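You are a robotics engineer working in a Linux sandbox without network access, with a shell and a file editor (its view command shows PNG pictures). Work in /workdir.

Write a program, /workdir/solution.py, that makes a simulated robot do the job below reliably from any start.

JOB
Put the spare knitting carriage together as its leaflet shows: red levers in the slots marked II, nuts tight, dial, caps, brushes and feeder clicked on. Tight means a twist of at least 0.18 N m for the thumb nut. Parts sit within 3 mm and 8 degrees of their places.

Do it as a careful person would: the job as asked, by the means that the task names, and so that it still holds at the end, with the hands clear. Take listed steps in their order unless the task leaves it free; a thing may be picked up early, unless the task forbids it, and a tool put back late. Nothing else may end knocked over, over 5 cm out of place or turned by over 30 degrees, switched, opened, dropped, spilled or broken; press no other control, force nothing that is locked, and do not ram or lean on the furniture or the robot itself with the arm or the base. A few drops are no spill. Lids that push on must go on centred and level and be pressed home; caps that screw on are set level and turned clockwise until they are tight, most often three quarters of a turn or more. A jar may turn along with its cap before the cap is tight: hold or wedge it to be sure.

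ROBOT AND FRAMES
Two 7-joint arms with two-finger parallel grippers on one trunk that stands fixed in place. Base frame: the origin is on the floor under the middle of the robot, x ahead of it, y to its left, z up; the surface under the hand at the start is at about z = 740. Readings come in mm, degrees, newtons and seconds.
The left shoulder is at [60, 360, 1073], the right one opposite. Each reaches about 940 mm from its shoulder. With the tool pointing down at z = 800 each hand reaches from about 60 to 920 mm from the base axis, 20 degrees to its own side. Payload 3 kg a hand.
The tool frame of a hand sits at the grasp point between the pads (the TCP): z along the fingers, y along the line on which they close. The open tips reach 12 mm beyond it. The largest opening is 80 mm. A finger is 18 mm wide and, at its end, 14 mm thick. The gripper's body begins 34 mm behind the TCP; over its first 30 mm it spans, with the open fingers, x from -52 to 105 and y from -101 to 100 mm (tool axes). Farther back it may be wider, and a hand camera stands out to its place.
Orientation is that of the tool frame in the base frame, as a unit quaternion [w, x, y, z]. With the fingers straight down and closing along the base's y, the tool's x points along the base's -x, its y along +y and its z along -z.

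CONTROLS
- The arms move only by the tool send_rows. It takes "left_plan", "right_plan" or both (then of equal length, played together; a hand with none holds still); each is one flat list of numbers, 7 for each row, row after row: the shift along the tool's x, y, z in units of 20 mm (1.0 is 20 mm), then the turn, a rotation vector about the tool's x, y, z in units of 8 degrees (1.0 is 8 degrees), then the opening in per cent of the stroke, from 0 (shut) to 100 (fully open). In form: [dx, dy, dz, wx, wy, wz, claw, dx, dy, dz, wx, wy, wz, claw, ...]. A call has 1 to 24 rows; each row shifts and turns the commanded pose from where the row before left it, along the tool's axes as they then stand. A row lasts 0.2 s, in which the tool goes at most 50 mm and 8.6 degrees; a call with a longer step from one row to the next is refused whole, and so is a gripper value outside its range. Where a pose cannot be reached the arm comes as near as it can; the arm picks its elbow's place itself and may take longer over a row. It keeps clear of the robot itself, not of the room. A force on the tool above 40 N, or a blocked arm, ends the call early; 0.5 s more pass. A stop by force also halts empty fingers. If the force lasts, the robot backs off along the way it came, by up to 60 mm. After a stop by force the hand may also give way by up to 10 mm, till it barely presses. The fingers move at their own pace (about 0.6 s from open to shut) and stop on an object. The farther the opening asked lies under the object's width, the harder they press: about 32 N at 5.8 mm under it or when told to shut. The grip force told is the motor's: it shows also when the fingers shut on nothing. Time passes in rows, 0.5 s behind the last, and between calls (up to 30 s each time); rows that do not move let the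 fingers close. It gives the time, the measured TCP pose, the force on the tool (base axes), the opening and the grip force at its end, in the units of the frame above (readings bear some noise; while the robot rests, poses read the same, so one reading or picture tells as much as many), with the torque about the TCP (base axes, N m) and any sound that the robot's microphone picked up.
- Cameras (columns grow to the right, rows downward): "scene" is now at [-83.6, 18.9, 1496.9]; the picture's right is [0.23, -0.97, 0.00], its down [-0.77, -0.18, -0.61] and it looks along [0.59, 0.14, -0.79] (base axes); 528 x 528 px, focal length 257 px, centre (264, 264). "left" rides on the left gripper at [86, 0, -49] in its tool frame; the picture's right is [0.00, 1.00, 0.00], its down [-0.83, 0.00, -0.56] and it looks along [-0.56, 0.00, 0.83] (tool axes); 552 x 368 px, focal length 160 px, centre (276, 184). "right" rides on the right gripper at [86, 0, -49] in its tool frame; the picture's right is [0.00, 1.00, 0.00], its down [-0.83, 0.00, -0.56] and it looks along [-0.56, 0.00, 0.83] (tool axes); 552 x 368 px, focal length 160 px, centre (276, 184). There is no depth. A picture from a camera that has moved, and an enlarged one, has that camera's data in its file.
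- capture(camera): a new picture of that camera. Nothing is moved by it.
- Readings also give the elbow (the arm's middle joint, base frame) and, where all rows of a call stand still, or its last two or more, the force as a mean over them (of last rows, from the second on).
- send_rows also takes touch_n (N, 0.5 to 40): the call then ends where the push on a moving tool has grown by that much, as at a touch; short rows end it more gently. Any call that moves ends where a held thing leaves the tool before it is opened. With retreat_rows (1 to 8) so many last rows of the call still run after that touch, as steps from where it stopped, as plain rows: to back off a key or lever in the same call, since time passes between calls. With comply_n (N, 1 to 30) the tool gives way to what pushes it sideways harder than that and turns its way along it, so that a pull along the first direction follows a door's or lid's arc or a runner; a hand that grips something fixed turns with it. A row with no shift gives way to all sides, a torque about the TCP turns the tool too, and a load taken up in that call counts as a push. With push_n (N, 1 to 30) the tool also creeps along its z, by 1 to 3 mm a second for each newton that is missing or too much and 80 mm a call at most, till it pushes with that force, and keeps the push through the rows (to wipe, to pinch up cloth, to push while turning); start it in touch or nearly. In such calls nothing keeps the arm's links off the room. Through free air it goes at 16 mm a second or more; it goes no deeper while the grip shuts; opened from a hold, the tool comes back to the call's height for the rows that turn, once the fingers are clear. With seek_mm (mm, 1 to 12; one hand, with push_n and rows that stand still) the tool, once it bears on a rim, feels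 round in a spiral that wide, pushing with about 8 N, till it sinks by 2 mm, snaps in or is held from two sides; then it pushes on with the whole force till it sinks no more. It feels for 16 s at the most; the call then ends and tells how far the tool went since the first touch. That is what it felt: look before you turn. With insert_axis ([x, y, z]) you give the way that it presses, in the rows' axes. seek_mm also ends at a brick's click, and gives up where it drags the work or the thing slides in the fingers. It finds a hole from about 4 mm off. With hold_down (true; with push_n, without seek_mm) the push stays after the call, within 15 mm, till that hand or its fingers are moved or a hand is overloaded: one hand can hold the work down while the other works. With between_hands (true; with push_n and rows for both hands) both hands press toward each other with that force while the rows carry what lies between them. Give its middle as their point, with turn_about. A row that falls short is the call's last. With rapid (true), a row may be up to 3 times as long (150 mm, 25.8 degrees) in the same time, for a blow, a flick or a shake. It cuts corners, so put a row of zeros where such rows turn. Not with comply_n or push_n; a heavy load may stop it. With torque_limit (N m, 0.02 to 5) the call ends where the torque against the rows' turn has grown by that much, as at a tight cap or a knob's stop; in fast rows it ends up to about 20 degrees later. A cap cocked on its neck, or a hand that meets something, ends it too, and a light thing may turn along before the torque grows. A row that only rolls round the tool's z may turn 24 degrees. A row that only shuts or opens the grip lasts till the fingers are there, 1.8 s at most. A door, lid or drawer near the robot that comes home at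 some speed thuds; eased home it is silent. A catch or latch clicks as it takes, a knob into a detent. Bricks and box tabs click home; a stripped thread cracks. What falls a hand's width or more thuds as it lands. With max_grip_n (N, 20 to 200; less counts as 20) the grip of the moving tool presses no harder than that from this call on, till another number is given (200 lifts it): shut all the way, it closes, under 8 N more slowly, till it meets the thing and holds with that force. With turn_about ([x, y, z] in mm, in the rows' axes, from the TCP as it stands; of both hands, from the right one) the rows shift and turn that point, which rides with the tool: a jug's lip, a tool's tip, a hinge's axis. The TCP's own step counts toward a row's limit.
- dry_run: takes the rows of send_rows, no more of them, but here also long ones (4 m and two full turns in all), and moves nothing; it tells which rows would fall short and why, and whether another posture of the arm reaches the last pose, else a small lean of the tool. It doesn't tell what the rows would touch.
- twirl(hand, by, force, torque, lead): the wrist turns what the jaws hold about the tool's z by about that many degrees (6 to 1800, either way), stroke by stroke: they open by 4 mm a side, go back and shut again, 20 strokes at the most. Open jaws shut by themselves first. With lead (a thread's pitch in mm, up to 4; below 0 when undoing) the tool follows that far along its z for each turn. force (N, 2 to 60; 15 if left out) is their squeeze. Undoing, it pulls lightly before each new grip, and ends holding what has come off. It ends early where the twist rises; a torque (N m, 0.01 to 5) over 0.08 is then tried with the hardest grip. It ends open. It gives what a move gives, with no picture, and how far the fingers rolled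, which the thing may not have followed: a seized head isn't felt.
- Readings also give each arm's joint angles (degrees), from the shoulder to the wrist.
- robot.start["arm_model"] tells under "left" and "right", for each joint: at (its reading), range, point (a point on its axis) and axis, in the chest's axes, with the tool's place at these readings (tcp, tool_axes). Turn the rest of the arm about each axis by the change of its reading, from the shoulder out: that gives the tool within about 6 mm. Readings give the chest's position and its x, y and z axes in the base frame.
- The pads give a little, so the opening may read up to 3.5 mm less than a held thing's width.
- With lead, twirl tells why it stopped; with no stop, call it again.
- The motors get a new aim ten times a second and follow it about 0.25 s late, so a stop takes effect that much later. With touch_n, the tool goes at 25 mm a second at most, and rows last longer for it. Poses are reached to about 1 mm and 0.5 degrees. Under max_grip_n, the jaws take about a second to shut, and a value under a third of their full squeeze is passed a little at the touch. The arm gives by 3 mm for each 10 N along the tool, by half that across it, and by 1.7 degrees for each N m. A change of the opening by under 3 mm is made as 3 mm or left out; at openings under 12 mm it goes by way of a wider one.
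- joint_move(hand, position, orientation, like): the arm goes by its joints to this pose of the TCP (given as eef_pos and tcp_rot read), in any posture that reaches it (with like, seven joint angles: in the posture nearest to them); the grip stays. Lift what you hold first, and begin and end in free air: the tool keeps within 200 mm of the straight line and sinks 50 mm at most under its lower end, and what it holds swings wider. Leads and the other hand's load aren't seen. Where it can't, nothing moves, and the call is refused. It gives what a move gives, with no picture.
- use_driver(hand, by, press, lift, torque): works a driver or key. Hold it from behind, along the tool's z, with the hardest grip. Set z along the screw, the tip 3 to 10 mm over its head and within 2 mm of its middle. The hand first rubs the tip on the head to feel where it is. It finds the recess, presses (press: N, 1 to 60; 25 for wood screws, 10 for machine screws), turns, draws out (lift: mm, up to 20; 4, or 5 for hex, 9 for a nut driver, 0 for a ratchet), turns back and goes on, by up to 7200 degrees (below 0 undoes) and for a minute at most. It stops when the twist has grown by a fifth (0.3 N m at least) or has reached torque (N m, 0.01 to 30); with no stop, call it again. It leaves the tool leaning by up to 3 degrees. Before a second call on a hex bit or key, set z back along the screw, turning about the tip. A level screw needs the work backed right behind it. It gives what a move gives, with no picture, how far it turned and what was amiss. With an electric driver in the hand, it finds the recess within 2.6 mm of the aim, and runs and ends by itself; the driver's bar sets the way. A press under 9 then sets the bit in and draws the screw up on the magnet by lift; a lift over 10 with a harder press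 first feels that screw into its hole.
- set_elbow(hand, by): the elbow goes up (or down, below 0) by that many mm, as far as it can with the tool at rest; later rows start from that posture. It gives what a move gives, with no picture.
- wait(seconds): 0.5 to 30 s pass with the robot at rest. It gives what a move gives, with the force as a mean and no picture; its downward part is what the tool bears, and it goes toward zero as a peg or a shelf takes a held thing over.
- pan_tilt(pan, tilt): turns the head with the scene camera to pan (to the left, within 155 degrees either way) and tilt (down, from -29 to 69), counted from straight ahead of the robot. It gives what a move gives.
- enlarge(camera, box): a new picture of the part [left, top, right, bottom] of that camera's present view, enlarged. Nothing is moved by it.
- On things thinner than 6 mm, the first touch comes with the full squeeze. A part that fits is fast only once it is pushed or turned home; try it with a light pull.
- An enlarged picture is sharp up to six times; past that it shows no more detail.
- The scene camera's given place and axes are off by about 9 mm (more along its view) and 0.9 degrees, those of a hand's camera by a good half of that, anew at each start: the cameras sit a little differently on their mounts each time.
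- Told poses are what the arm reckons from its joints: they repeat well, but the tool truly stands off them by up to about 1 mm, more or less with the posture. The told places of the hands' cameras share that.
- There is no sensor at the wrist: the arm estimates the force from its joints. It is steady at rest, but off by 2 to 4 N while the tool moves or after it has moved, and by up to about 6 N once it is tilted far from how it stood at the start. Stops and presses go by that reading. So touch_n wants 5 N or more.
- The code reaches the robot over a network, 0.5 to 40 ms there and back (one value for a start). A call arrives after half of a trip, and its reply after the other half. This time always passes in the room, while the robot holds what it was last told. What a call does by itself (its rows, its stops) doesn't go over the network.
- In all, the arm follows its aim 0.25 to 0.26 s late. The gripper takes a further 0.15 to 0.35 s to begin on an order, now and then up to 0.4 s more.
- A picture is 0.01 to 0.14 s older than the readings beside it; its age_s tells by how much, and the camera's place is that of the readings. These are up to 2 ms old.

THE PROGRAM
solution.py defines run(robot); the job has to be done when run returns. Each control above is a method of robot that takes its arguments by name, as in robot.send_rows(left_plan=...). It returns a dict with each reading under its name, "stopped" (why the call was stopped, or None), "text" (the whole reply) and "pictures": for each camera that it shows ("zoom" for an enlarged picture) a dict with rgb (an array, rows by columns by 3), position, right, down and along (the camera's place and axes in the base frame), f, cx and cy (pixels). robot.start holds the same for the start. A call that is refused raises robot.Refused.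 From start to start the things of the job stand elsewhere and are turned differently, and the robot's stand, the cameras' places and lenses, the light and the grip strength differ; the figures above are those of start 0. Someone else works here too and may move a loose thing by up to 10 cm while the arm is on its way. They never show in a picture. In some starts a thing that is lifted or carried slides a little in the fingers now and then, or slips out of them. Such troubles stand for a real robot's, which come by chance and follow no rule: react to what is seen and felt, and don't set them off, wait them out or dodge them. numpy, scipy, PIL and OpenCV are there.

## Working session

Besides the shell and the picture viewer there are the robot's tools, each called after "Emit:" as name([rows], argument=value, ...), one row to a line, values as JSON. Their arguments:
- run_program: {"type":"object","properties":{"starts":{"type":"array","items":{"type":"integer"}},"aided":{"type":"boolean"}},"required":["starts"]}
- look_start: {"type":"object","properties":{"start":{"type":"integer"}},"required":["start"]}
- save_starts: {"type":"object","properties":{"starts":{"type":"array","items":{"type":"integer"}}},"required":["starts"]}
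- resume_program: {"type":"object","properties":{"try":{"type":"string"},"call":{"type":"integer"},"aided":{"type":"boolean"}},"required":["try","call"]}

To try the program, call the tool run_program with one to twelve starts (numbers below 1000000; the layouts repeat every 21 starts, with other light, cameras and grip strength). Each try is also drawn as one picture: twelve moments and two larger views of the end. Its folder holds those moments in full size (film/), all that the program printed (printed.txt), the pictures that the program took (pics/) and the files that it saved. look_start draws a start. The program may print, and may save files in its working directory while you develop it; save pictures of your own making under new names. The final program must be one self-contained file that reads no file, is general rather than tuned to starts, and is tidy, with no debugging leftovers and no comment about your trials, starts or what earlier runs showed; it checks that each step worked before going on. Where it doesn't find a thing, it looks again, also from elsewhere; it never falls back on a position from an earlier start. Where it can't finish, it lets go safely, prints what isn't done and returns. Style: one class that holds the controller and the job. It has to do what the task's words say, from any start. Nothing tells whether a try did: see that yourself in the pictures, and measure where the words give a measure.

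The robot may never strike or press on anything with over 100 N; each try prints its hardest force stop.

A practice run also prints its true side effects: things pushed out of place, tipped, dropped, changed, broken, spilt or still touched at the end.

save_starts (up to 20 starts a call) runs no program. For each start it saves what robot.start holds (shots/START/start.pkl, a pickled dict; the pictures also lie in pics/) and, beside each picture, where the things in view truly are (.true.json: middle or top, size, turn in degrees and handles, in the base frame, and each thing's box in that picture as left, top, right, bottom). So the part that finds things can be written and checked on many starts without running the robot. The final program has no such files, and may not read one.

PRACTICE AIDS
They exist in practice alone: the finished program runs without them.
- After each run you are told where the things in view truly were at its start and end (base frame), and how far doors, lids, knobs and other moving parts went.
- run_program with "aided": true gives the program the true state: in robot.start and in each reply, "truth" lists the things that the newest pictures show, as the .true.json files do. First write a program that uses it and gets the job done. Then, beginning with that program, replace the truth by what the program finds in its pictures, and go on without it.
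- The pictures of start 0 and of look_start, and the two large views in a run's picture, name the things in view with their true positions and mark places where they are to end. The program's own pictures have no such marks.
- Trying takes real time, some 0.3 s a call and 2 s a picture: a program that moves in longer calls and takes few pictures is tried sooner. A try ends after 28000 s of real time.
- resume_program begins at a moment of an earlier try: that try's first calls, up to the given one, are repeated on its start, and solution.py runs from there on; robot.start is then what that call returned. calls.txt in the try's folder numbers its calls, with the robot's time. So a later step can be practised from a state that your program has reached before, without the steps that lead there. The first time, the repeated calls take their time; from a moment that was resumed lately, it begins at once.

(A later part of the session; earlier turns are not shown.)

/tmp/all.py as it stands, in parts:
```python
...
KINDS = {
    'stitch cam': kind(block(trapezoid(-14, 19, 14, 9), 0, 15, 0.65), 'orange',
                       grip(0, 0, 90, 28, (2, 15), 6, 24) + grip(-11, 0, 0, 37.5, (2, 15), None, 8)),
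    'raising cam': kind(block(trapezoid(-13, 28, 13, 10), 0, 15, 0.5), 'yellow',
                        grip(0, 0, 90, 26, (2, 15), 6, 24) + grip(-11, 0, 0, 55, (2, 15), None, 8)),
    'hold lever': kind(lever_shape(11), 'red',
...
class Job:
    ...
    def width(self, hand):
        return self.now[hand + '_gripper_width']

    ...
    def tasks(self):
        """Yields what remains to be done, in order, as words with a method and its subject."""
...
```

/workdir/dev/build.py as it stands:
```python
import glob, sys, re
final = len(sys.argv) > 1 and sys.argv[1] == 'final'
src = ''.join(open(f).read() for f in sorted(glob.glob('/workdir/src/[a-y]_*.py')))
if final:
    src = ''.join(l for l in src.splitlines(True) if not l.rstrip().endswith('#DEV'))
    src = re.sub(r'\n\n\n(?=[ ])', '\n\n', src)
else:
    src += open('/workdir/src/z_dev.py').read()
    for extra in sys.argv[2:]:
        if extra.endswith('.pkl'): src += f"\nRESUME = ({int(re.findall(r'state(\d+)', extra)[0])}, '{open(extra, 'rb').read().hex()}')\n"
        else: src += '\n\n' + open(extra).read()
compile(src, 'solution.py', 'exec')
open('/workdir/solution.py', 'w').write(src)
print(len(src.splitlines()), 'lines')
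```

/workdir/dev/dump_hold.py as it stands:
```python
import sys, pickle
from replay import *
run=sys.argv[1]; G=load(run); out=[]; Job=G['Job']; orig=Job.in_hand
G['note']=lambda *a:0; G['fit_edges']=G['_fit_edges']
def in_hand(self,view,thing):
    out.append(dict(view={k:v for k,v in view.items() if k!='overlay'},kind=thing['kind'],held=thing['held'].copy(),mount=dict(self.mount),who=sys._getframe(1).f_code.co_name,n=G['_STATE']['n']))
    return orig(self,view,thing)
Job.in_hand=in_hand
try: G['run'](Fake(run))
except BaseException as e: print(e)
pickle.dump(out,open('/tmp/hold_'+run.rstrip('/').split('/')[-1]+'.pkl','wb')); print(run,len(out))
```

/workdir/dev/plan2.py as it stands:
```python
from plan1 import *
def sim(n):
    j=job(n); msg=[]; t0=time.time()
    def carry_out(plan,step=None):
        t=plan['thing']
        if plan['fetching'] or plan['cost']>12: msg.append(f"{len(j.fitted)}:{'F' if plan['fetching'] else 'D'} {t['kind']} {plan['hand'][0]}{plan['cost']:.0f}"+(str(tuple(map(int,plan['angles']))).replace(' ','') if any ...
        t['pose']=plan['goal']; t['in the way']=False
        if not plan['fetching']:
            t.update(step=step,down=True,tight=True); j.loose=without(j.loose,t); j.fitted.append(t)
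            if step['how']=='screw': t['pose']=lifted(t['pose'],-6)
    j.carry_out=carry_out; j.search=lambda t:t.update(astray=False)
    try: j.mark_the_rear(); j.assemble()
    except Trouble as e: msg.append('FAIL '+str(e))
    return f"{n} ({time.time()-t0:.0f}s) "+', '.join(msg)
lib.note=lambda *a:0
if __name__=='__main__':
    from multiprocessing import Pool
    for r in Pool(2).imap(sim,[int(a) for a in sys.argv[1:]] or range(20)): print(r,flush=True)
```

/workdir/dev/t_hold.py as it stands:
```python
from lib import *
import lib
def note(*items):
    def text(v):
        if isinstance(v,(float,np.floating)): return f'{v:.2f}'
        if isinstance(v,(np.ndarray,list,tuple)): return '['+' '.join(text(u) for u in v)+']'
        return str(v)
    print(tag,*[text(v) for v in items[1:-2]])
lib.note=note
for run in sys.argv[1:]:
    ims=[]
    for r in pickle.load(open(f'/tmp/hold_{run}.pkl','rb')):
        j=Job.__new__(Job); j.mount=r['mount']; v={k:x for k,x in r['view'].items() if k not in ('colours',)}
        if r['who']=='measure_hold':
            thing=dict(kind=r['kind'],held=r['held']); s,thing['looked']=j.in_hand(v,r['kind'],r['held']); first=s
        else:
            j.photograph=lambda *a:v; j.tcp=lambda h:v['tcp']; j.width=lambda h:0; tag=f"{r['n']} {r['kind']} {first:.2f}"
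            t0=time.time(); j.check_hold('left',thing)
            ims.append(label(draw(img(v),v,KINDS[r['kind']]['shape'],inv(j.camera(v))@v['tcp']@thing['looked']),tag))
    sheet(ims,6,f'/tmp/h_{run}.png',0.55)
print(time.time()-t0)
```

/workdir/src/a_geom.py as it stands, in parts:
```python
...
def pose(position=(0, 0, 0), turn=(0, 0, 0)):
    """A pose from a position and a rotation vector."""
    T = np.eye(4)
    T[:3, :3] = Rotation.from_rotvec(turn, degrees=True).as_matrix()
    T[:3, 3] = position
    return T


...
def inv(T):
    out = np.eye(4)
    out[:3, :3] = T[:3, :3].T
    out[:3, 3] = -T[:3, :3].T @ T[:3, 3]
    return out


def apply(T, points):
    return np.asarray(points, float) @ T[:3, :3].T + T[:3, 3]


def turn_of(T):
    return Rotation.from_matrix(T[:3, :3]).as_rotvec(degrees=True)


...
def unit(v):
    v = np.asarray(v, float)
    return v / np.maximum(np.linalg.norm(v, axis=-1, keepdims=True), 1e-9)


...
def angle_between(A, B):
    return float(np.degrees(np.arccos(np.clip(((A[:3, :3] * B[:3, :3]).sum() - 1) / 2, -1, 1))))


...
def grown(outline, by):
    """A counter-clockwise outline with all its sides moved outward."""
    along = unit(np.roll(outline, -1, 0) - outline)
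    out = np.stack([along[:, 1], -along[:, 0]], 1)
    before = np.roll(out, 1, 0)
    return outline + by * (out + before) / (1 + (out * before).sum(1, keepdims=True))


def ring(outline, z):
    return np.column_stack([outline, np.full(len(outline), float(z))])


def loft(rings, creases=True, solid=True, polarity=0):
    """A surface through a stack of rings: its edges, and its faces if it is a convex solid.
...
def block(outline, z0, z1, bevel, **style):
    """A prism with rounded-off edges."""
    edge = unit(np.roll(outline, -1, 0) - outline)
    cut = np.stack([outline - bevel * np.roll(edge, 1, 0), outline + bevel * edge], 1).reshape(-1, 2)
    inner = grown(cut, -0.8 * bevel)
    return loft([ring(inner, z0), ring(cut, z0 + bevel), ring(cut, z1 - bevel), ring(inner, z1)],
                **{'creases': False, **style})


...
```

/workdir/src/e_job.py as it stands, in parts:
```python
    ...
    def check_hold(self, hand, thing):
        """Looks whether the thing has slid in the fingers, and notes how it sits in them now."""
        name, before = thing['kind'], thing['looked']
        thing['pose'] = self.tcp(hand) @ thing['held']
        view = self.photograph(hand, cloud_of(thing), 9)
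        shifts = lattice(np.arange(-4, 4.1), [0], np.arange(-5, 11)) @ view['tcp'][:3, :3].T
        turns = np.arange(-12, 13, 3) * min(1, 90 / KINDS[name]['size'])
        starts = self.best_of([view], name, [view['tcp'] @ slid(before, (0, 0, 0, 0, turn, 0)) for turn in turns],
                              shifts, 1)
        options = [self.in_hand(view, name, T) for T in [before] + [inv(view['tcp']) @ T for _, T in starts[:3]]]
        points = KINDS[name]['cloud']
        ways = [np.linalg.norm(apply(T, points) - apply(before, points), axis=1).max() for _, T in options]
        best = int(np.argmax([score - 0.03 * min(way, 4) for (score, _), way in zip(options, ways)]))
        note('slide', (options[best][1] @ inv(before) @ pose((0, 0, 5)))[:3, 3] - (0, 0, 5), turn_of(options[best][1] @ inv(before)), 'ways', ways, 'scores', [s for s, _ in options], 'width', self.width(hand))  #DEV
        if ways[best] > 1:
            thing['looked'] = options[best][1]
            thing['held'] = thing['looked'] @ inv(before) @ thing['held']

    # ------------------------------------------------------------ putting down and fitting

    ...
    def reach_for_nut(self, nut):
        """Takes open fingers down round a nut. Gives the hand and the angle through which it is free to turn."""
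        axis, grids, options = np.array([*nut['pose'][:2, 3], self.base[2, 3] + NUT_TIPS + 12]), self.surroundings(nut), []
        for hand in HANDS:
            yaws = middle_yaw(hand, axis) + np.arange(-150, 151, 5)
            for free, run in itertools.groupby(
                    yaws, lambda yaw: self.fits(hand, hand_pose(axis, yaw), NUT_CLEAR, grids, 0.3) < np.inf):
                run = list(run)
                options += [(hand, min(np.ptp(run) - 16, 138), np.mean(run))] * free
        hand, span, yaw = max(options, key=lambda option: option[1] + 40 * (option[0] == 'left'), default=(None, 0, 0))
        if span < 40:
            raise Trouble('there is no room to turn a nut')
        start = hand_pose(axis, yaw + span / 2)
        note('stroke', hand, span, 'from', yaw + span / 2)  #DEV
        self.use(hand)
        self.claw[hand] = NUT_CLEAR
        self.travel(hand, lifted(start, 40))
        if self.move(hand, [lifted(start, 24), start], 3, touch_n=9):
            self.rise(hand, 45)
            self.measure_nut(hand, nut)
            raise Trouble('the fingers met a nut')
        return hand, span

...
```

View /tmp/h_021_start0.png

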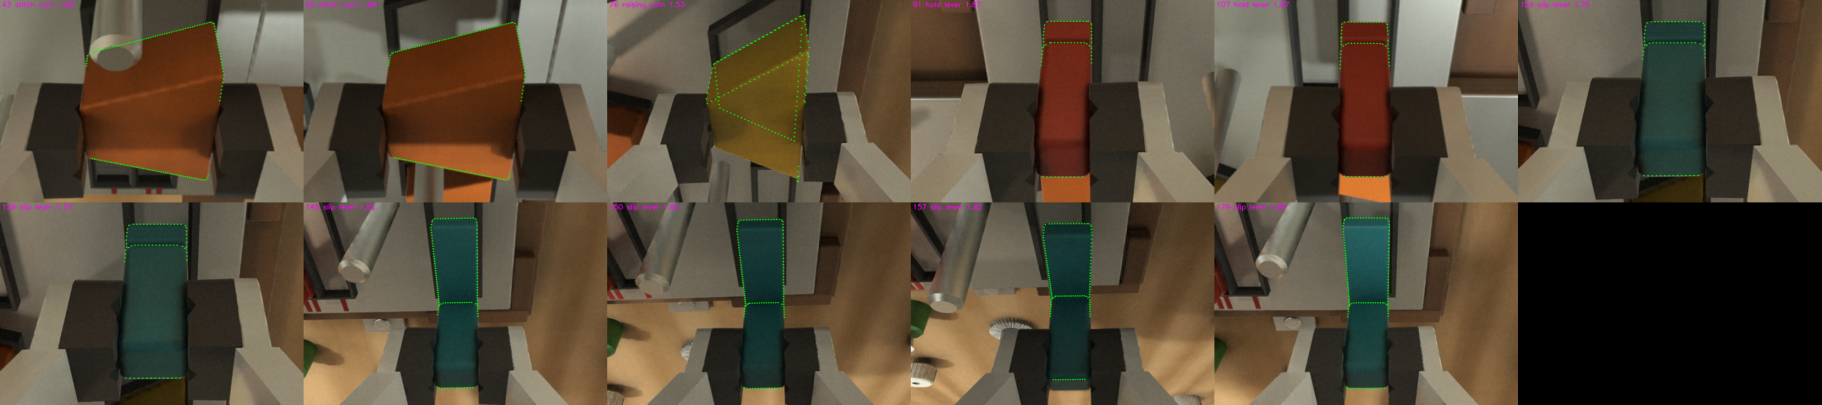

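View /tmp/h_021_start2.png

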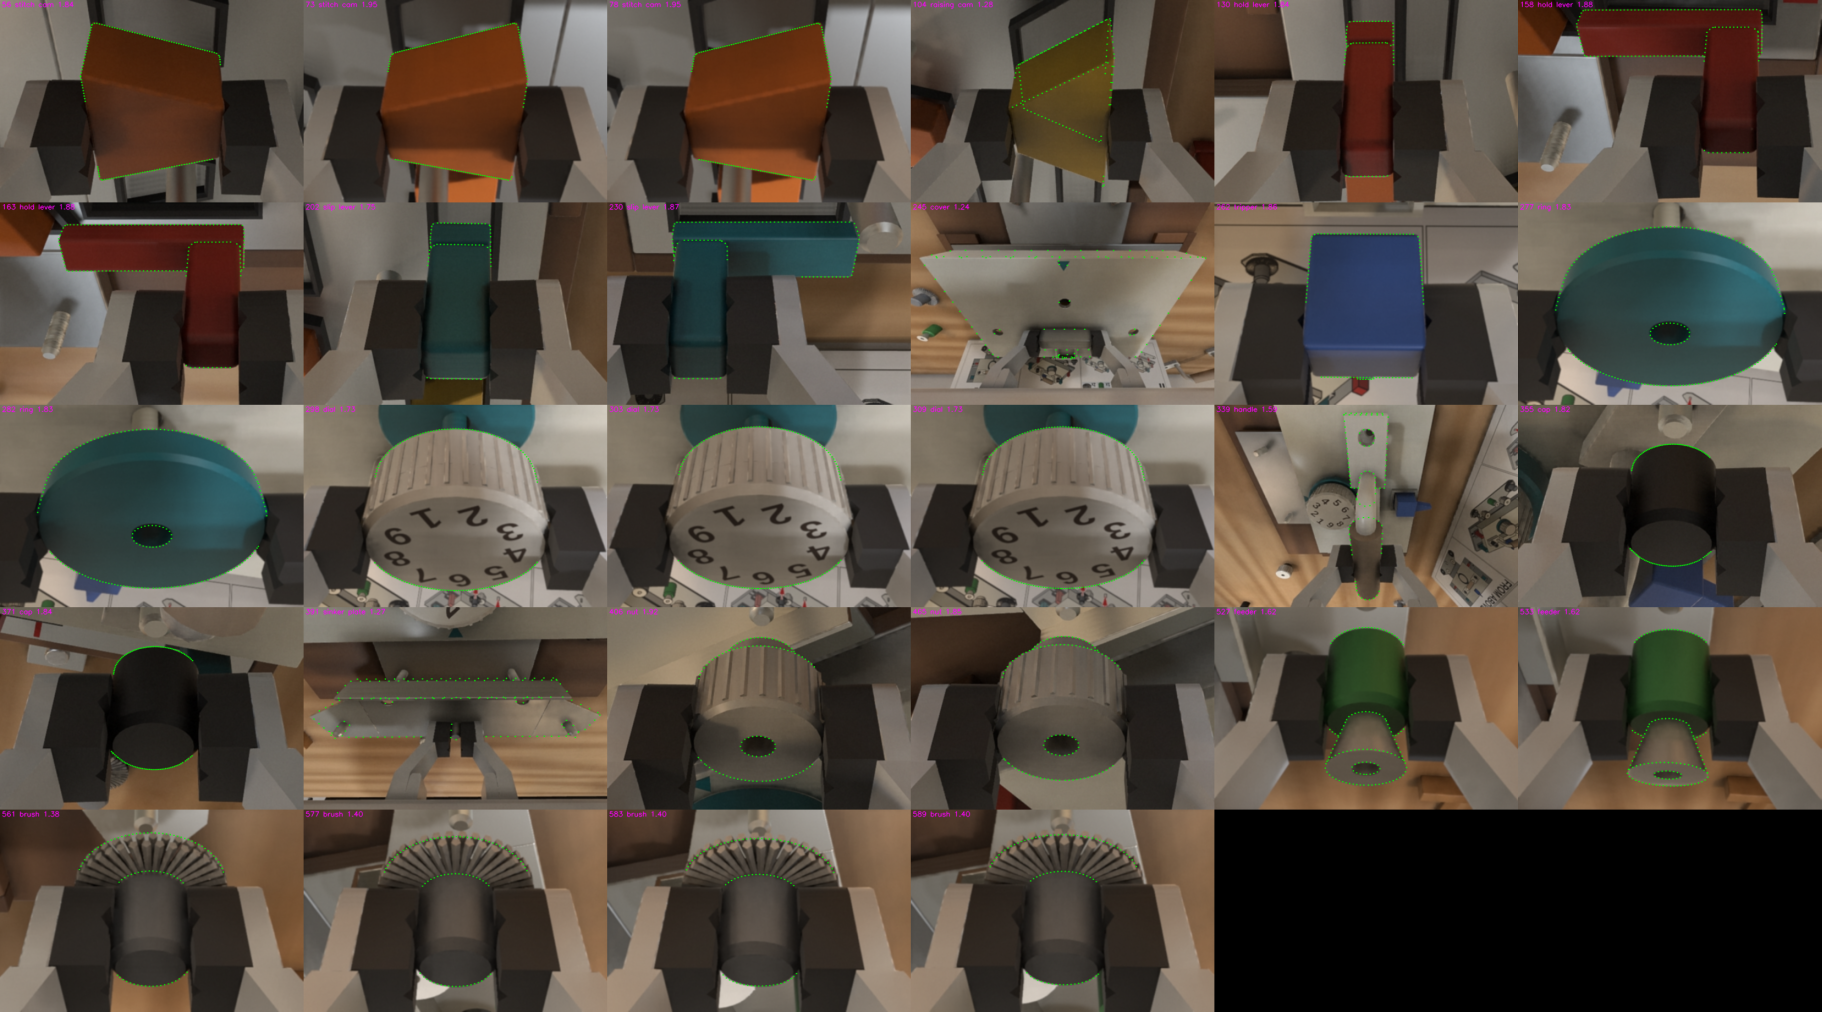

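```bash
cd /workdir && python3 - <<'EOF'
p='/workdir/src/a_geom.py'; s=open(p).read()
old=s[s.index("    edge = unit(np.roll(outline, -1, 0) - outline)\n    cut ="):s.index("    return loft([ring(inner, z0), ring(cut")]
s=s.replace(old,'''    edge = unit(np.roll(outline, -1, 0) - outline)
    cut, inner = (np.stack([corners - by * np.roll(edge, 1, 0), corners + by * edge], 1).reshape(-1, 2)
                  for corners, by in ((outline, bevel), (grown(outline, -0.8 * bevel), bevel / 2)))
''')
open(p,'w').write(s)
p='/workdir/src/e_job.py'; s=open(p).read()
old=s[s.index("        points = KINDS[name]['cloud']\n        ways ="):s.index("    # ------------------------------------------------------------ putting down and fitting")]
s=s.replace(old,'''
        def oddness(T):
            x, _, z = apply(T @ inv(before), (0, 0, 5)) - (0, 0, 5)
            return 0.015 * angle_between(T, before) + 0.04 * abs(x) + 0.01 * abs(z) + 0.08 * (T is not options[0][1])

        now = max(options, key=lambda option: option[0] - oddness(option[1]))[1]
        slide = np.linalg.norm(apply(now, KINDS[name]['cloud']) - apply(before, KINDS[name]['cloud']), axis=1).max()
        note('slide', slide, (now @ inv(before) @ pose((0, 0, 5)))[:3, 3] - (0, 0, 5), turn_of(now @ inv(before)), 'scores', [s for s, _ in options], 'width', self.width(hand))  #DEV
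        if slide > 1.2:
            thing['looked'], thing['held'] = now, now @ inv(before) @ thing['held']

''')
open(p,'w').write(s)
EOF
cd dev; python3 t_hold.py 021_start0 021_start2 021_start16 021_start10 | awk '/raising/ || $4>0.9 && $3!~/[a-z]/ || $5>0.9 && $3~/[a-z]/'
```

```text
76 raising cam 1.80 1.04 [0.32 -0.14 0.89] [-0.23 0.17 -0.00] scores [1.99 1.98 1.98 1.98]
150 slip lever 1.82 1.13 [0.01 0.04 -0.03] [-0.01 1.44 -0.05] scores [1.86 1.86 1.84 1.84]
157 slip lever 1.82 5.79 [-0.52 -0.03 -0.41] [0.18 7.34 0.99] scores [1.81 1.80 1.82 1.84]
104 raising cam 1.84 0.24 [-0.09 0.04 -0.00] [-0.23 -0.18 -0.14] scores [1.82 1.82 1.81 1.84]
158 hold lever 1.88 4.78 [0.26 -0.10 4.55] [1.12 -0.82 -1.08] scores [1.04 1.90 1.92 1.90]
533 feeder 1.62 2.45 [0.02 -0.03 -0.51] [-1.15 7.04 0.32] scores [1.01 1.64 1.65 1.65]
583 brush 1.40 1.29 [-0.13 0.07 -0.46] [-0.07 2.81 -0.11] scores [1.35 1.45 1.28 1.32]
80 raising cam 1.99 0.23 [0.14 -0.09 -0.06] [-0.19 0.04 -0.06] scores [1.83 1.83 1.77 1.84]
85 raising cam 1.99 0.27 [0.15 -0.11 -0.08] [-0.19 0.09 -0.05] scores [1.83 1.83 1.77 1.84]
76 raising cam 1.99 0.65 [0.37 -0.11 -0.25] [-0.17 0.31 -0.08] scores [1.88 1.88 1.85 1.88]
```

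```bash
cd /workdir && python3 dev/build.py
```

```text
1970 lines
```

Emit:
run_program(starts=[0,1,2,3,10,16])

```text
start 0: the program ran to its end; ended at 558 s after 366 calls; force stops 0; side effects: none; picture: runs/023_start0/film.png
truly, at the start (base frame, mm): raising cam middle [416.0, 254.0, 747.0], turned -22.0 degrees; stitch cam middle [773.0, -198.0, 747.0], turned -87.0 degrees; stitch cam middle [681.0, -240.0, 747.0], turned 146.0 degrees; loose hold lever middle [385.0, 178.0, 756.0], turned 108.0 degrees; loose slip lever middle [481.0, 133.0, 756.0], turned -137.0 degrees; loose hold lever middle [584.0, -265.0, 756.0], turned -127.0 degrees; loose slip lever middle [345.0, -201.0, 756.0], turned 67.0 degrees; carriage cover middle [640.0, 480.0, 759.0], turned 96.0 degrees; dial ring middle [484.0, -67.0, 744.0], turned -177.0 degrees; loose carriage handle middle [836.0, 477.0, 766.0], turned 4.0 degrees; counter tripper middle [653.0, -128.0, 749.0], turned -28.0 degrees; sinker plate middle [366.0, 454.0, 749.0], turned 149.0 degrees; numbered dial middle [840.0, -311.0, 748.0], turned 138.0 degrees; handle cap middle [393.0, -94.0, 748.0], turned 140.0 degrees; handle cap middle [461.0, -233.0, 748.0], turned -3.0 degrees; thumb nut middle [393.0, 86.0, 750.0], turned 41.0 degrees
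truly, at the end (base frame, mm): stitch cam middle [634.0, 186.0, 769.0], turned -90.0 degrees; stitch cam middle [633.0, 114.0, 769.0], turned -90.0 degrees; loose slip lever middle [700.0, 63.0, 778.0], turned -90.0 degrees; loose hold lever middle [631.0, 62.0, 778.0], turned -90.0 degrees; carriage cover middle [664.0, 150.0, 781.0], turned -90.0 degrees; dial ring middle [639.0, 150.0, 790.0], turned -102.0 degrees; loose carriage handle middle [676.0, 150.0, 812.0], turned -90.0 degrees; counter tripper middle [717.0, 149.0, 795.0], turned -90.0 degrees; sinker plate middle [556.0, 150.0, 769.0], turned -90.0 degrees; numbered dial middle [640.0, 150.0, 803.0], turned 107.0 degrees; handle cap middle [676.0, 82.0, 802.0], turned 171.0 degrees; thumb nut middle [393.0, 86.0, 750.0], turned 41.0 degrees; brush wheel middle [652.0, -65.0, 749.0], turned 149.0 degrees; thumb nut middle [569.0, 107.0, 780.0], turned 61.0 degrees; brush wheel middle [896.0, -128.0, 749.0], turned 167.0 degrees; yarn feeder middle [595.0, -30.0, 753.0], turned 54.0 degrees
366  558s EXCEPTION Traceback (most recent call last):
  Fil= [(hand, min(np.ptp(run) - 16, 138), np.mean(run))] * free
               ~~~~~~~~~~~~~~~~~~~~~~~~~~~~~~~~~~~~~~~~~~~~~~~~~~~^~~~~~
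TypeError: can't multiply sequence by non-int of type 'numpy.bool'

start 1: the program ran to its end; ended at 673 s after 419 calls; force stops 0; side effects: none; picture: runs/023_start1/film.png
truly, at the start (base frame, mm): raising cam middle [546.0, 39.0, 747.0], turned 146.0 degrees; stitch cam middle [442.0, -243.0, 747.0], turned 166.0 degrees; stitch cam middle [455.0, -165.0, 747.0], turned 26.0 degrees; loose hold lever middle [410.0, 60.0, 756.0], turned -37.0 degrees; loose slip lever middle [539.0, -85.0, 756.0], turned -91.0 degrees; loose hold lever middle [479.0, 44.0, 756.0], turned -87.0 degrees; loose slip lever middle [879.0, -38.0, 756.0], turned 170.0 degrees; carriage cover middle [679.0, 599.0, 759.0], turned 93.0 degrees; dial ring middle [385.0, 145.0, 744.0], turned -16.0 degrees; loose carriage handle middle [864.0, 553.0, 766.0], turned -164.0 degrees; counter tripper middle [725.0, 7.0, 749.0], turned 9.0 degrees; sinker plate middle [410.0, 385.0, 747.0], turned -102.0 degrees; numbered dial middle [296.0, -115.0, 748.0], turned -57.0 degrees; handle cap middle [634.0, -11.0, 748.0], turned 102.0 degrees; handle cap middle [538.0, -151.0, 748.0], turned -28.0 degrees; thumb nut middle [766.0, -143.0, 750.0], turned -36.0 degrees
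truly, at the end (base frame, mm): raising cam middle [694.0, 249.0, 769.0], turned -89.0 degrees; stitch cam middle [633.0, 214.0, 769.0], turned -90.0 degrees; loose slip lever middle [699.0, 338.0, 778.0], turned 90.0 degrees; loose hold lever middle [630.0, 162.0, 778.0], turned -90.0 degrees; loose slip lever middle [699.0, 162.0, 778.0], turned -90.0 degrees; carriage cover middle [663.0, 249.0, 781.0], turned -90.0 degrees; loose carriage handle middle [675.0, 250.0, 812.0], turned 90.0 degrees; counter tripper middle [717.0, 250.0, 795.0], turned -90.0 degrees; sinker plate middle [556.0, 250.0, 769.0], turned -90.0 degrees; numbered dial middle [640.0, 250.0, 803.0], turned 35.0 degrees; handle cap middle [676.0, 318.0, 802.0], turned 121.0 degrees; handle cap middle [676.0, 182.0, 802.0], turned 3.0 degrees; thumb nut middle [569.0, 207.0, 780.0], turned 55.0 degrees; brush wheel middle [588.0, -123.0, 749.0], turned -5.0 degrees; thumb nut middle [628.0, 80.0, 750.0], turned -65.0 degrees; brush wheel middle [856.0, -213.0, 749.0], turned 27.0 degrees
378  604s DROPPED the nut slipped out of the fingers [613.10 109.40 815.10]
419  673s EXCEPTION Traceback (most recent call last):
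  Fil= [(hand, min(np.ptp(run) - 16, 138), np.mean(run))] * free
               ~~~~~~~~~~~~~~~~~~~~~~~~~~~~~~~~~~~~~~~~~~~~~~~~~~~^~~~~~
TypeError: can't multiply sequence by non-int of type 'numpy.bool'

start 2: the program ran to its end; ended at 1113 s after 617 calls; force stops 0; side effects: none; picture: runs/023_start2/film.png
truly, at the start (base frame, mm): raising cam middle [475.0, -53.0, 747.0], turned -24.0 degrees; stitch cam middle [387.0, -161.0, 747.0], turned -35.0 degrees; stitch cam middle [562.0, -157.0, 747.0], turned 97.0 degrees; loose hold lever middle [813.0, -10.0, 756.0], turned 86.0 degrees; loose slip lever middle [564.0, -239.0, 756.0], turned -133.0 degrees; loose hold lever middle [886.0, -181.0, 756.0], turned 9.0 degrees; loose slip lever middle [847.0, -404.0, 756.0], turned 142.0 degrees; carriage cover middle [679.0, 444.0, 759.0], turned -86.0 degrees; dial ring middle [637.0, -220.0, 744.0], turned 85.0 degrees; loose carriage handle middle [930.0, 427.0, 766.0], turned 136.0 degrees; counter tripper middle [620.0, -301.0, 749.0], turned 27.0 degrees; sinker plate middle [425.0, 323.0, 753.0], turned 27.0 degrees; numbered dial middle [719.0, -421.0, 748.0], turned -25.0 degrees; handle cap middle [816.0, 175.0, 748.0], turned 96.0 degrees; handle cap middle [399.0, -261.0, 748.0], turned -139.0 degrees; thumb nut middle [511.0, 137.0, 750.0], turned -38.0 degrees
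truly, at the end (base frame, mm): raising cam middle [743.0, 101.0, 769.0], turned -90.0 degrees; stitch cam middle [683.0, 137.0, 769.0], turned -90.0 degrees; stitch cam middle [684.0, 65.0, 769.0], turned -90.0 degrees; loose hold lever middle [680.0, 188.0, 778.0], turned 90.0 degrees; loose slip lever middle [749.0, 13.0, 778.0], turned -91.0 degrees; loose hold lever middle [680.0, 13.0, 778.0], turned -90.0 degrees; loose slip lever middle [750.0, 189.0, 778.0], turned 90.0 degrees; carriage cover middle [713.0, 101.0, 781.0], turned -90.0 degrees; dial ring middle [689.0, 100.0, 790.0], turned 42.0 degrees; loose carriage handle middle [726.0, 100.0, 812.0], turned 90.0 degrees; counter tripper middle [766.0, 101.0, 795.0], turned -90.0 degrees; sinker plate middle [606.0, 100.0, 769.0], turned -90.0 degrees; numbered dial middle [690.0, 100.0, 803.0], turned -55.0 degrees; handle cap middle [726.0, 32.0, 802.0], turned 76.0 degrees; handle cap middle [726.0, 168.0, 802.0], turned -91.0 degrees; thumb nut middle [511.0, 137.0, 750.0], turned -38.0 degrees
 71  139s DROPPED the stitch cam slipped out of the fingers [535.50 42.10 791.90]
117  213s DROPPED the stitch cam slipped out of the fingers [623.00 -44.70 789.90]
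264  466s DROPPED the slip lever slipped out of the fingers [632.10 -67.20 796.50]
328  590s TROUBLE fit a slip lever - the fingers did not close well on the slip lever
344  618s TROUBLE fit a slip lever - the fingers cannot get at the slip lever
617 1112s EXCEPTION Traceback (most recent call last):
  Fil= [(hand, min(np.ptp(run) - 16, 138), np.mean(run))] * free
               ~~~~~~~~~~~~~~~~~~~~~~~~~~~~~~~~~~~~~~~~~~~~~~~~~~~^~~~~~
TypeError: can't multiply sequence by non-int of type 'numpy.bool'

start 3: the program ran to its end; ended at 707 s after 447 calls; force stops 0; side effects: none; picture: runs/023_start3/film.png
truly, at the start (base frame, mm): raising cam middle [493.0, -220.0, 747.0], turned -73.0 degrees; stitch cam middle [750.0, -140.0, 747.0], turned 158.0 degrees; stitch cam middle [394.0, -111.0, 747.0], turned 170.0 degrees; loose hold lever middle [609.0, -100.0, 756.0], turned -120.0 degrees; loose slip lever middle [405.0, 61.0, 756.0], turned 99.0 degrees; loose hold lever middle [821.0, -165.0, 756.0], turned -58.0 degrees; loose slip lever middle [403.0, -239.0, 756.0], turned -91.0 degrees; carriage cover middle [675.0, 540.0, 759.0], turned 85.0 degrees; dial ring middle [536.0, -73.0, 744.0], turned 113.0 degrees; loose carriage handle middle [854.0, 479.0, 766.0], turned -8.0 degrees; counter tripper middle [718.0, -227.0, 749.0], turned 99.0 degrees; sinker plate middle [404.0, 445.0, 757.0], turned -58.0 degrees; numbered dial middle [906.0, -192.0, 748.0], turned 80.0 degrees; handle cap middle [708.0, -285.0, 748.0], turned -71.0 degrees; handle cap middle [550.0, -283.0, 748.0], turned 107.0 degrees; thumb nut middle [485.0, 23.0, 750.0], turned -23.0 degrees
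truly, at the end (base frame, mm): raising cam middle [694.0, 149.0, 769.0], turned -90.0 degrees; stitch cam middle [633.0, 113.0, 769.0], turned -90.0 degrees; stitch cam middle [633.0, 185.0, 769.0], turned -90.0 degrees; loose hold lever middle [630.0, 237.0, 778.0], turned 90.0 degrees; loose slip lever middle [700.0, 237.0, 778.0], turned 90.0 degrees; loose hold lever middle [630.0, 61.0, 778.0], turned -90.0 degrees; loose slip lever middle [700.0, 62.0, 778.0], turned -90.0 degrees; carriage cover middle [664.0, 149.0, 781.0], turned -90.0 degrees; dial ring middle [640.0, 149.0, 790.0], turned -173.0 degrees; loose carriage handle middle [676.0, 149.0, 812.0], turned -90.0 degrees; counter tripper middle [716.0, 149.0, 795.0], turned -90.0 degrees; sinker plate middle [556.0, 149.0, 769.0], turned -90.0 degrees; numbered dial middle [640.0, 149.0, 803.0], turned -6.0 degrees; handle cap middle [676.0, 81.0, 802.0], turned -41.0 degrees; handle cap middle [676.0, 217.0, 802.0], turned 96.0 degrees; thumb nut middle [569.0, 106.0, 780.0], turned 25.0 degrees
447  707s EXCEPTION Traceback (most recent call last):
  Fil= [(hand, min(np.ptp(run) - 16, 138), np.mean(run))] * free
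               ~~~~~~~~~~~~~~~~~~~~~~~~~~~~~~~~~~~~~~~~~~~~~~~~~~~^~~~~~
TypeError: can't multiply sequence by non-int of type 'numpy.bool'

start 10: the program ran to its end; ended at 629 s after 394 calls; force stops 0; side effects: none; picture: runs/023_start10/film.png
truly, at the start (base frame, mm): raising cam middle [480.0, 25.0, 747.0], turned -151.0 degrees; stitch cam middle [442.0, -122.0, 747.0], turned 37.0 degrees; stitch cam middle [411.0, -386.0, 747.0], turned 168.0 degrees; loose hold lever middle [922.0, -377.0, 756.0], turned -175.0 degrees; loose slip lever middle [912.0, -181.0, 756.0], turned -90.0 degrees; loose hold lever middle [692.0, -474.0, 756.0], turned -99.0 degrees; loose slip lever middle [598.0, -356.0, 756.0], turned -7.0 degrees; carriage cover middle [676.0, 347.0, 759.0], turned 74.0 degrees; dial ring middle [361.0, -233.0, 744.0], turned 55.0 degrees; loose carriage handle middle [817.0, 468.0, 766.0], turned -81.0 degrees; counter tripper middle [333.0, -133.0, 749.0], turned 95.0 degrees; sinker plate middle [474.0, 217.0, 747.0], turned 101.0 degrees; numbered dial middle [641.0, -301.0, 748.0], turned 159.0 degrees; handle cap middle [746.0, -384.0, 748.0], turned 95.0 degrees; handle cap middle [498.0, -50.0, 748.0], turned -158.0 degrees; thumb nut middle [576.0, -121.0, 750.0], turned -163.0 degrees
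truly, at the end (base frame, mm): raising cam middle [694.0, 51.0, 769.0], turned -90.0 degrees; loose hold lever middle [630.0, -37.0, 778.0], turned -90.0 degrees; loose slip lever middle [699.0, -37.0, 778.0], turned -90.0 degrees; loose hold lever middle [630.0, 138.0, 778.0], turned 91.0 degrees; loose slip lever middle [699.0, 139.0, 778.0], turned 90.0 degrees; carriage cover middle [663.0, 50.0, 781.0], turned -90.0 degrees; dial ring middle [639.0, 50.0, 790.0], turned 144.0 degrees; loose carriage handle middle [675.0, 50.0, 812.0], turned -90.0 degrees; counter tripper middle [716.0, 50.0, 795.0], turned -90.0 degrees; sinker plate middle [556.0, 50.0, 769.0], turned -90.0 degrees; numbered dial middle [639.0, 50.0, 803.0], turned 124.0 degrees; handle cap middle [675.0, -18.0, 802.0], turned 127.0 degrees; handle cap middle [675.0, 118.0, 802.0], turned 172.0 degrees; thumb nut middle [568.0, 8.0, 780.0], turned -103.0 degrees; brush wheel middle [763.0, -464.0, 749.0], turned 128.0 degrees; thumb nut middle [731.0, -173.0, 750.0], turned 5.0 degrees
394  630s EXCEPTION Traceback (most recent call last):
  Fil= [(hand, min(np.ptp(run) - 16, 138), np.mean(run))] * free
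               ~~~~~~~~~~~~~~~~~~~~~~~~~~~~~~~~~~~~~~~~~~~~~~~~~~~^~~~~~
TypeError: can't multiply sequence by non-int of type 'numpy.bool'

start 16: the program ran to its end; ended at 848 s after 499 calls; force stops 0; side effects: none; picture: runs/023_start16/film.png
truly, at the start (base frame, mm): raising cam middle [405.0, 294.0, 747.0], turned -157.0 degrees; stitch cam middle [343.0, -29.0, 747.0], turned -89.0 degrees; stitch cam middle [461.0, 11.0, 747.0], turned 121.0 degrees; loose hold lever middle [871.0, 7.0, 756.0], turned -54.0 degrees; loose slip lever middle [470.0, 237.0, 756.0], turned -34.0 degrees; loose hold lever middle [554.0, -55.0, 756.0], turned -77.0 degrees; loose slip lever middle [497.0, 86.0, 756.0], turned 27.0 degrees; carriage cover middle [608.0, 557.0, 759.0], turned -59.0 degrees; dial ring middle [703.0, -27.0, 744.0], turned 20.0 degrees; loose carriage handle middle [872.0, 593.0, 766.0], turned 34.0 degrees; counter tripper middle [767.0, 50.0, 749.0], turned -150.0 degrees; sinker plate middle [395.0, 533.0, 754.0], turned 119.0 degrees; numbered dial middle [643.0, -139.0, 748.0], turned 70.0 degrees; handle cap middle [498.0, -55.0, 748.0], turned -113.0 degrees; handle cap middle [800.0, -32.0, 748.0], turned 49.0 degrees; thumb nut middle [864.0, -133.0, 750.0], turned 135.0 degrees
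truly, at the end (base frame, mm): raising cam middle [693.0, 250.0, 769.0], turned -90.0 degrees; stitch cam middle [633.0, 213.0, 769.0], turned -90.0 degrees; loose hold lever middle [630.0, 161.0, 778.0], turned -90.0 degrees; loose slip lever middle [698.0, 338.0, 778.0], turned 91.0 degrees; loose hold lever middle [629.0, 337.0, 778.0], turned 90.0 degrees; loose slip lever middle [699.0, 162.0, 778.0], turned -90.0 degrees; carriage cover middle [662.0, 249.0, 781.0], turned -90.0 degrees; dial ring middle [638.0, 249.0, 790.0], turned 93.0 degrees; loose carriage handle middle [879.0, 594.0, 766.0], turned 34.0 degrees; counter tripper middle [716.0, 250.0, 795.0], turned -90.0 degrees; sinker plate middle [395.0, 533.0, 754.0], turned 119.0 degrees; numbered dial middle [639.0, 250.0, 803.0], turned 134.0 degrees; handle cap middle [498.0, -55.0, 748.0], turned -113.0 degrees; handle cap middle [800.0, -32.0, 748.0], turned 49.0 degrees; thumb nut middle [864.0, -133.0, 750.0], turned 135.0 degrees; brush wheel middle [692.0, -267.0, 749.0], turned -72.0 degrees
294  462s TROUBLE fit a handle - the fingers did not close well on the handle
317  506s TROUBLE fit a handle - the fingers did not close well on the handle
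339  545s TROUBLE fit a handle - the fingers did not close well on the handle
362  590s TROUBLE fit a handle - the fingers did not close well on the handle
384  631s TROUBLE fit a handle - the fingers did not close well on the handle
407  675s TROUBLE fit a handle - the fingers did not close well on the handle
429  713s TROUBLE fit a handle - the fingers did not close well on the handle
452  757s TROUBLE fit a handle - the fingers did not close well on the handle
474  797s TROUBLE fit a handle - the fingers did not close well on the handle
497  843s TROUBLE fit a handle - the fingers did not close well on the handle
Giving up: the fingers did not close well on the handle.
Not done: find the handle, fit a handle, fit a cap, fit a cap, fit a sinker plate, fit a nut, run a nut down, fit a nut, run a nut down, tighten a nut, tighten a nut, fit a feeder, fit a brush, fit a brush.
```

```bash
cd /workdir && sed -i "s/options += \[(hand, min(np.ptp(run) - 16, 138), np.mean(run))\] \* free/if free:\n                    options.append((hand, min(np.ptp(run) - 16, 138), np.mean(run)))/" src/e_job.py && awk '$1>=278 && $1<=345' runs/023_start16/notes.txt | cut -c1-220; echo; awk '$1>=255 && $1<=385' runs/023_start2/notes.txt | cut -c1-220
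```

```text
278  439s slide 0.33 [0.12 0.04 0.23] [0.07 0.13 -0.07] scores [1.56 1.57 1.57 1.55] width 42.80
279  439s carriage [0.05 0.12 0.13] 0.01 share 0.87
281  444s down [0.09 0.01 1.60] F [-2.40 1.70 7.70] w 42.80  
282  446s down [0.69 -0.09 -1.00] F [-8.80 4.30 27.00] w 42.50  heard: snap
286  452s seated [1.02 -0.66] 0.23 share 0.88
286  452s MOVE 11 handle fetch left cost 41.84 [-15 7 0] from [877.08 591.01 741.03] to [695.00 620.00 740.52] tilts 0.09 0.00
289  456s sight score 0.73 share 0.92 moved [-5.17 1.95 0.24] tilt 0.14
291  459s bad grasp touch  [0.50 1.01 37.98]
294  462s TROUBLE fit a handle - the fingers did not close well on the handle
301  466s leads handle [[0.71 3.90 871.02 593.09 769.96] [0.46 15.73 845.70 514.63 814.80] [0.30 101.58 997.09 618.42 744.51] [0.23 95.61 989.30 544.13 747.26]]
304  479s leads handle [[0.89 0.30 872.15 593.21 767.44]]
308  488s leads handle [[0.89 0.27 872.05 593.16 767.45]]
308  488s LOCATED handle 0.89 tilt 0.27 yaw 123.75 [872.11 593.26 766.72]
308  488s MOVE 11 handle fetch left cost 54.80 [44 0 0] from [872.11 593.26 740.52] to [695.00 620.00 740.52] tilts 0.00 0.00
312  499s sight score 0.65 share 0.80 moved [0.19 0.39 0.74] tilt 0.06
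314  502s bad grasp touch  [2.00 1.02 41.39]
317  506s TROUBLE fit a handle - the fingers did not close well on the handle
324  510s leads handle [[0.86 0.40 872.71 593.48 767.36] [0.42 19.94 787.98 469.37 793.63] [0.30 104.29 985.34 608.32 752.77] [0.28 101.59 977.26 549.81 761.07]]
327  525s leads handle [[0.89 0.17 872.41 593.43 767.79]]
331  534s leads handle [[0.90 0.16 872.45 593.59 767.39]]
331  534s LOCATED handle 0.90 tilt 0.16 yaw 123.79 [872.47 593.66 766.72]
331  534s MOVE 11 handle fetch left cost 61.15 [-28 0 0] from [872.47 593.66 740.52] to [695.00 620.00 740.52] tilts 0.00 0.00
334  539s sight score 0.71 share 0.85 moved [-0.50 0.38 0.74] tilt 0.07
336  542s bad grasp touch  [1.55 1.27 39.87]
339  545s TROUBLE fit a handle - the fingers did not close well on the handle

257  455s sight score 0.87 share 0.98 moved [1.27 0.59 -0.11] tilt 0.05
261  462s closed 11.30 of 12 at [0.05 0.18 0.77] F [1.10 0.20 2.10] 37.20
262  462s held [0.98 0.99] vs plan [-0.01 0.33 0.73] [-1.08 -1.37 -0.29]
264  466s DROPPED the slip lever slipped out of the fingers [632.10 -67.20 796.50]
275  478s leads slip lever [[0.89 90.67 634.80 -128.41 741.89] [0.66 1.62 633.60 -118.82 764.09] [0.65 106.20 617.46 -124.03 752.40] [0.63 113.48 616.89 -134.91 752.92]]
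278  491s leads slip lever [[0.86 89.16 633.69 -128.04 746.94]]
282  500s leads slip lever [[0.86 90.27 633.69 -128.07 746.79]]
282  500s   start 0.86 share 0.91 tilt 90.26 [633.69 -128.06 746.78]
282  500s   start 0.86 share 0.90 tilt 90.27 [633.69 -128.07 746.77]
282  500s   start 0.50 share 0.49 tilt 137.86 [621.70 -120.61 731.40]
282  500s   start 0.59 share 0.52 tilt 74.08 [634.04 -129.16 751.28]
282  500s   start 0.86 share 0.90 tilt 90.27 [633.69 -128.06 746.78]
282  500s LOCATED slip lever 0.86 tilt 90.26 yaw 87.43 [633.69 -128.06 746.78]
282  500s MOVE 5 slip lever fetch right cost 16.25 [0 0 0] from [845.80 -402.88 739.87] to [695.00 -180.00 739.97] tilts 0.02 0.00
285  520s sight score 0.87 share 0.96 moved [1.21 -0.64 0.03] tilt 0.04
289  526s closed 11.50 of 12 at [0.31 -0.60 0.41] F [-0.40 0.60 -1.20] 36.80
292  534s put down [-1.08 0.04 -0.19] [2.30 0.60 0.40] 11.50  
295  538s MOVE 5 slip lever fit left cost 13.81 [-8 0 0] from [695.00 -180.00 739.97] to [748.07 189.73 762.00] tilts 0.00 0.02
300  548s sight score 0.78 share 0.90 moved [-0.58 1.03 -0.03] tilt 0.08
304  555s closed 13.20 of 14 at [0.43 -0.40 -0.06] F [1.00 1.00 1.00] 36.80
305  555s held [0.90 1.00] vs plan [0.24 0.41 0.01] [0.33 -1.02 0.05]
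309  562s slide 0.16 [0.01 -0.00 0.07] [-0.13 -0.14 0.32] scores [1.82 1.78 1.78 1.79] width 13.20
310  562s carriage [0.38 -0.30 -0.04] -0.07 share 0.68
312  566s down [0.42 -0.20 -0.18] F [1.00 -0.30 4.70] w 13.20  
316  570s seated [0.62 0.39] -0.35 share 0.81
316  570s MOVE 6 slip lever fetch right cost 46.43 [-28.00 48.00 -14.26 20.80] from [634.41 -112.08 746.86] to [666.15 -104.14 741.58] tilts 90.26 14.26
321  579s sight score 0.91 share 0.99 moved [-0.11 0.17 0.11] tilt 88.98
325  586s closed 0.00 of 12 at [0.88 -0.04 0.44] F [1.80 0.80 -0.40] 24.80
325  586s bad grasp None [0.88 -0.04 0.44]
328  590s TROUBLE fit a slip lever - the fingers did not close well on the slip lever
335  593s leads slip lever [[0.89 86.08 559.81 -191.25 749.84] [0.76 85.56 552.49 -190.32 757.22] [0.69 134.12 547.11 -180.33 753.60] [0.59 97.21 561.38 -165.65 743.47]]
339  606s leads slip lever [[0.83 88.01 560.48 -191.47 748.38] [0.79 88.00 560.48 -191.49 748.24]]
344  618s leads slip lever [[0.83 90.59 560.43 -190.93 746.68] [0.81 91.41 560.44 -190.97 746.70]]
344  618s   start 0.82 share 0.78 tilt 91.50 [560.43 -190.95 746.63]
344  618s   start 0.82 share 0.78 tilt 91.49 [560.43 -190.95 746.63]
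344  618s   start 0.82 share 0.78 tilt 91.51 [560.43 -190.95 746.63]
344  618s   start 0.44 share 0.35 tilt 171.95 [559.17 -182.93 738.95]
344  618s   start 0.82 share 0.78 tilt 91.52 [560.43 -190.95 746.63]
344  618s   start 0.80 share 0.81 tilt 91.36 [560.44 -190.98 746.69]
344  618s   start 0.81 share 0.82 tilt 91.43 [560.44 -190.97 746.70]
344  618s   start 0.49 share 0.50 tilt 86.01 [545.38 -189.21 761.65]
344  618s   start 0.38 share 0.29 tilt 116.46 [557.00 -196.38 753.65]
344  618s   start 0.81 share 0.81 tilt 91.39 [560.43 -190.97 746.69]
344  618s LOCATED slip lever 0.82 tilt 91.50 yaw 87.73 [560.43 -190.95 746.63]
344  618s TROUBLE fit a slip lever - the fingers cannot get at the slip lever
351  649s leads slip lever [[0.78 91.52 563.57 -190.33 743.89] [0.73 101.41 541.54 -192.03 760.69] [0.30 106.24 624.70 -205.11 768.19] [0.21 94.59 630.10 -238.46 765.00]]
355  662s leads slip lever [[0.85 87.42 560.48 -190.83 747.24] [0.52 100.39 543.33 -191.79 758.18]]
359  673s leads slip lever [[0.81 89.68 560.39 -190.82 746.71]]
359  673s   start 0.81 share 0.83 tilt 89.68 [560.39 -190.82 746.71]
359  673s   start 0.81 share 0.83 tilt 89.82 [560.39 -190.83 746.68]
359  673s   start 0.54 share 0.40 tilt 27.34 [558.59 -186.53 761.09]
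359  673s   start 0.82 share 0.84 tilt 89.73 [560.39 -190.83 746.71]
359  673s   start 0.81 share 0.83 tilt 89.75 [560.39 -190.83 746.69]
359  673s LOCATED slip lever 0.82 tilt 89.73 yaw 87.57 [560.39 -190.83 746.71]
359  673s MOVE 6 slip lever fetch right cost 46.26 [-28.00 48.00 -13.73 20.65] from [561.07 -174.84 746.63] to [520.16 -201.20 741.52] tilts 89.73 13.73
363  691s sight score 0.93 share 0.99 moved [-0.22 0.23 0.14] tilt 88.99
367  698s closed 11.30 of 12 at [0.67 0.21 -0.17] F [0.50 0.00 -1.20] 37.20
370  705s put down [0.41 0.33 -0.31] [2.00 3.20 2.90] 11.30  
380  714s leads slip lever [[0.88 0.86 521.18 -199.56 754.93] [0.77 77.84 529.08 -199.50 742.88] [0.70 170.45 514.32 -200.95 743.36] [0.32 143.55 645.79 -217.25 741.84]]
382  727s twisted [76.10 -14.50 -87.70 113.90 -15.50 67.50 -5.90]
```

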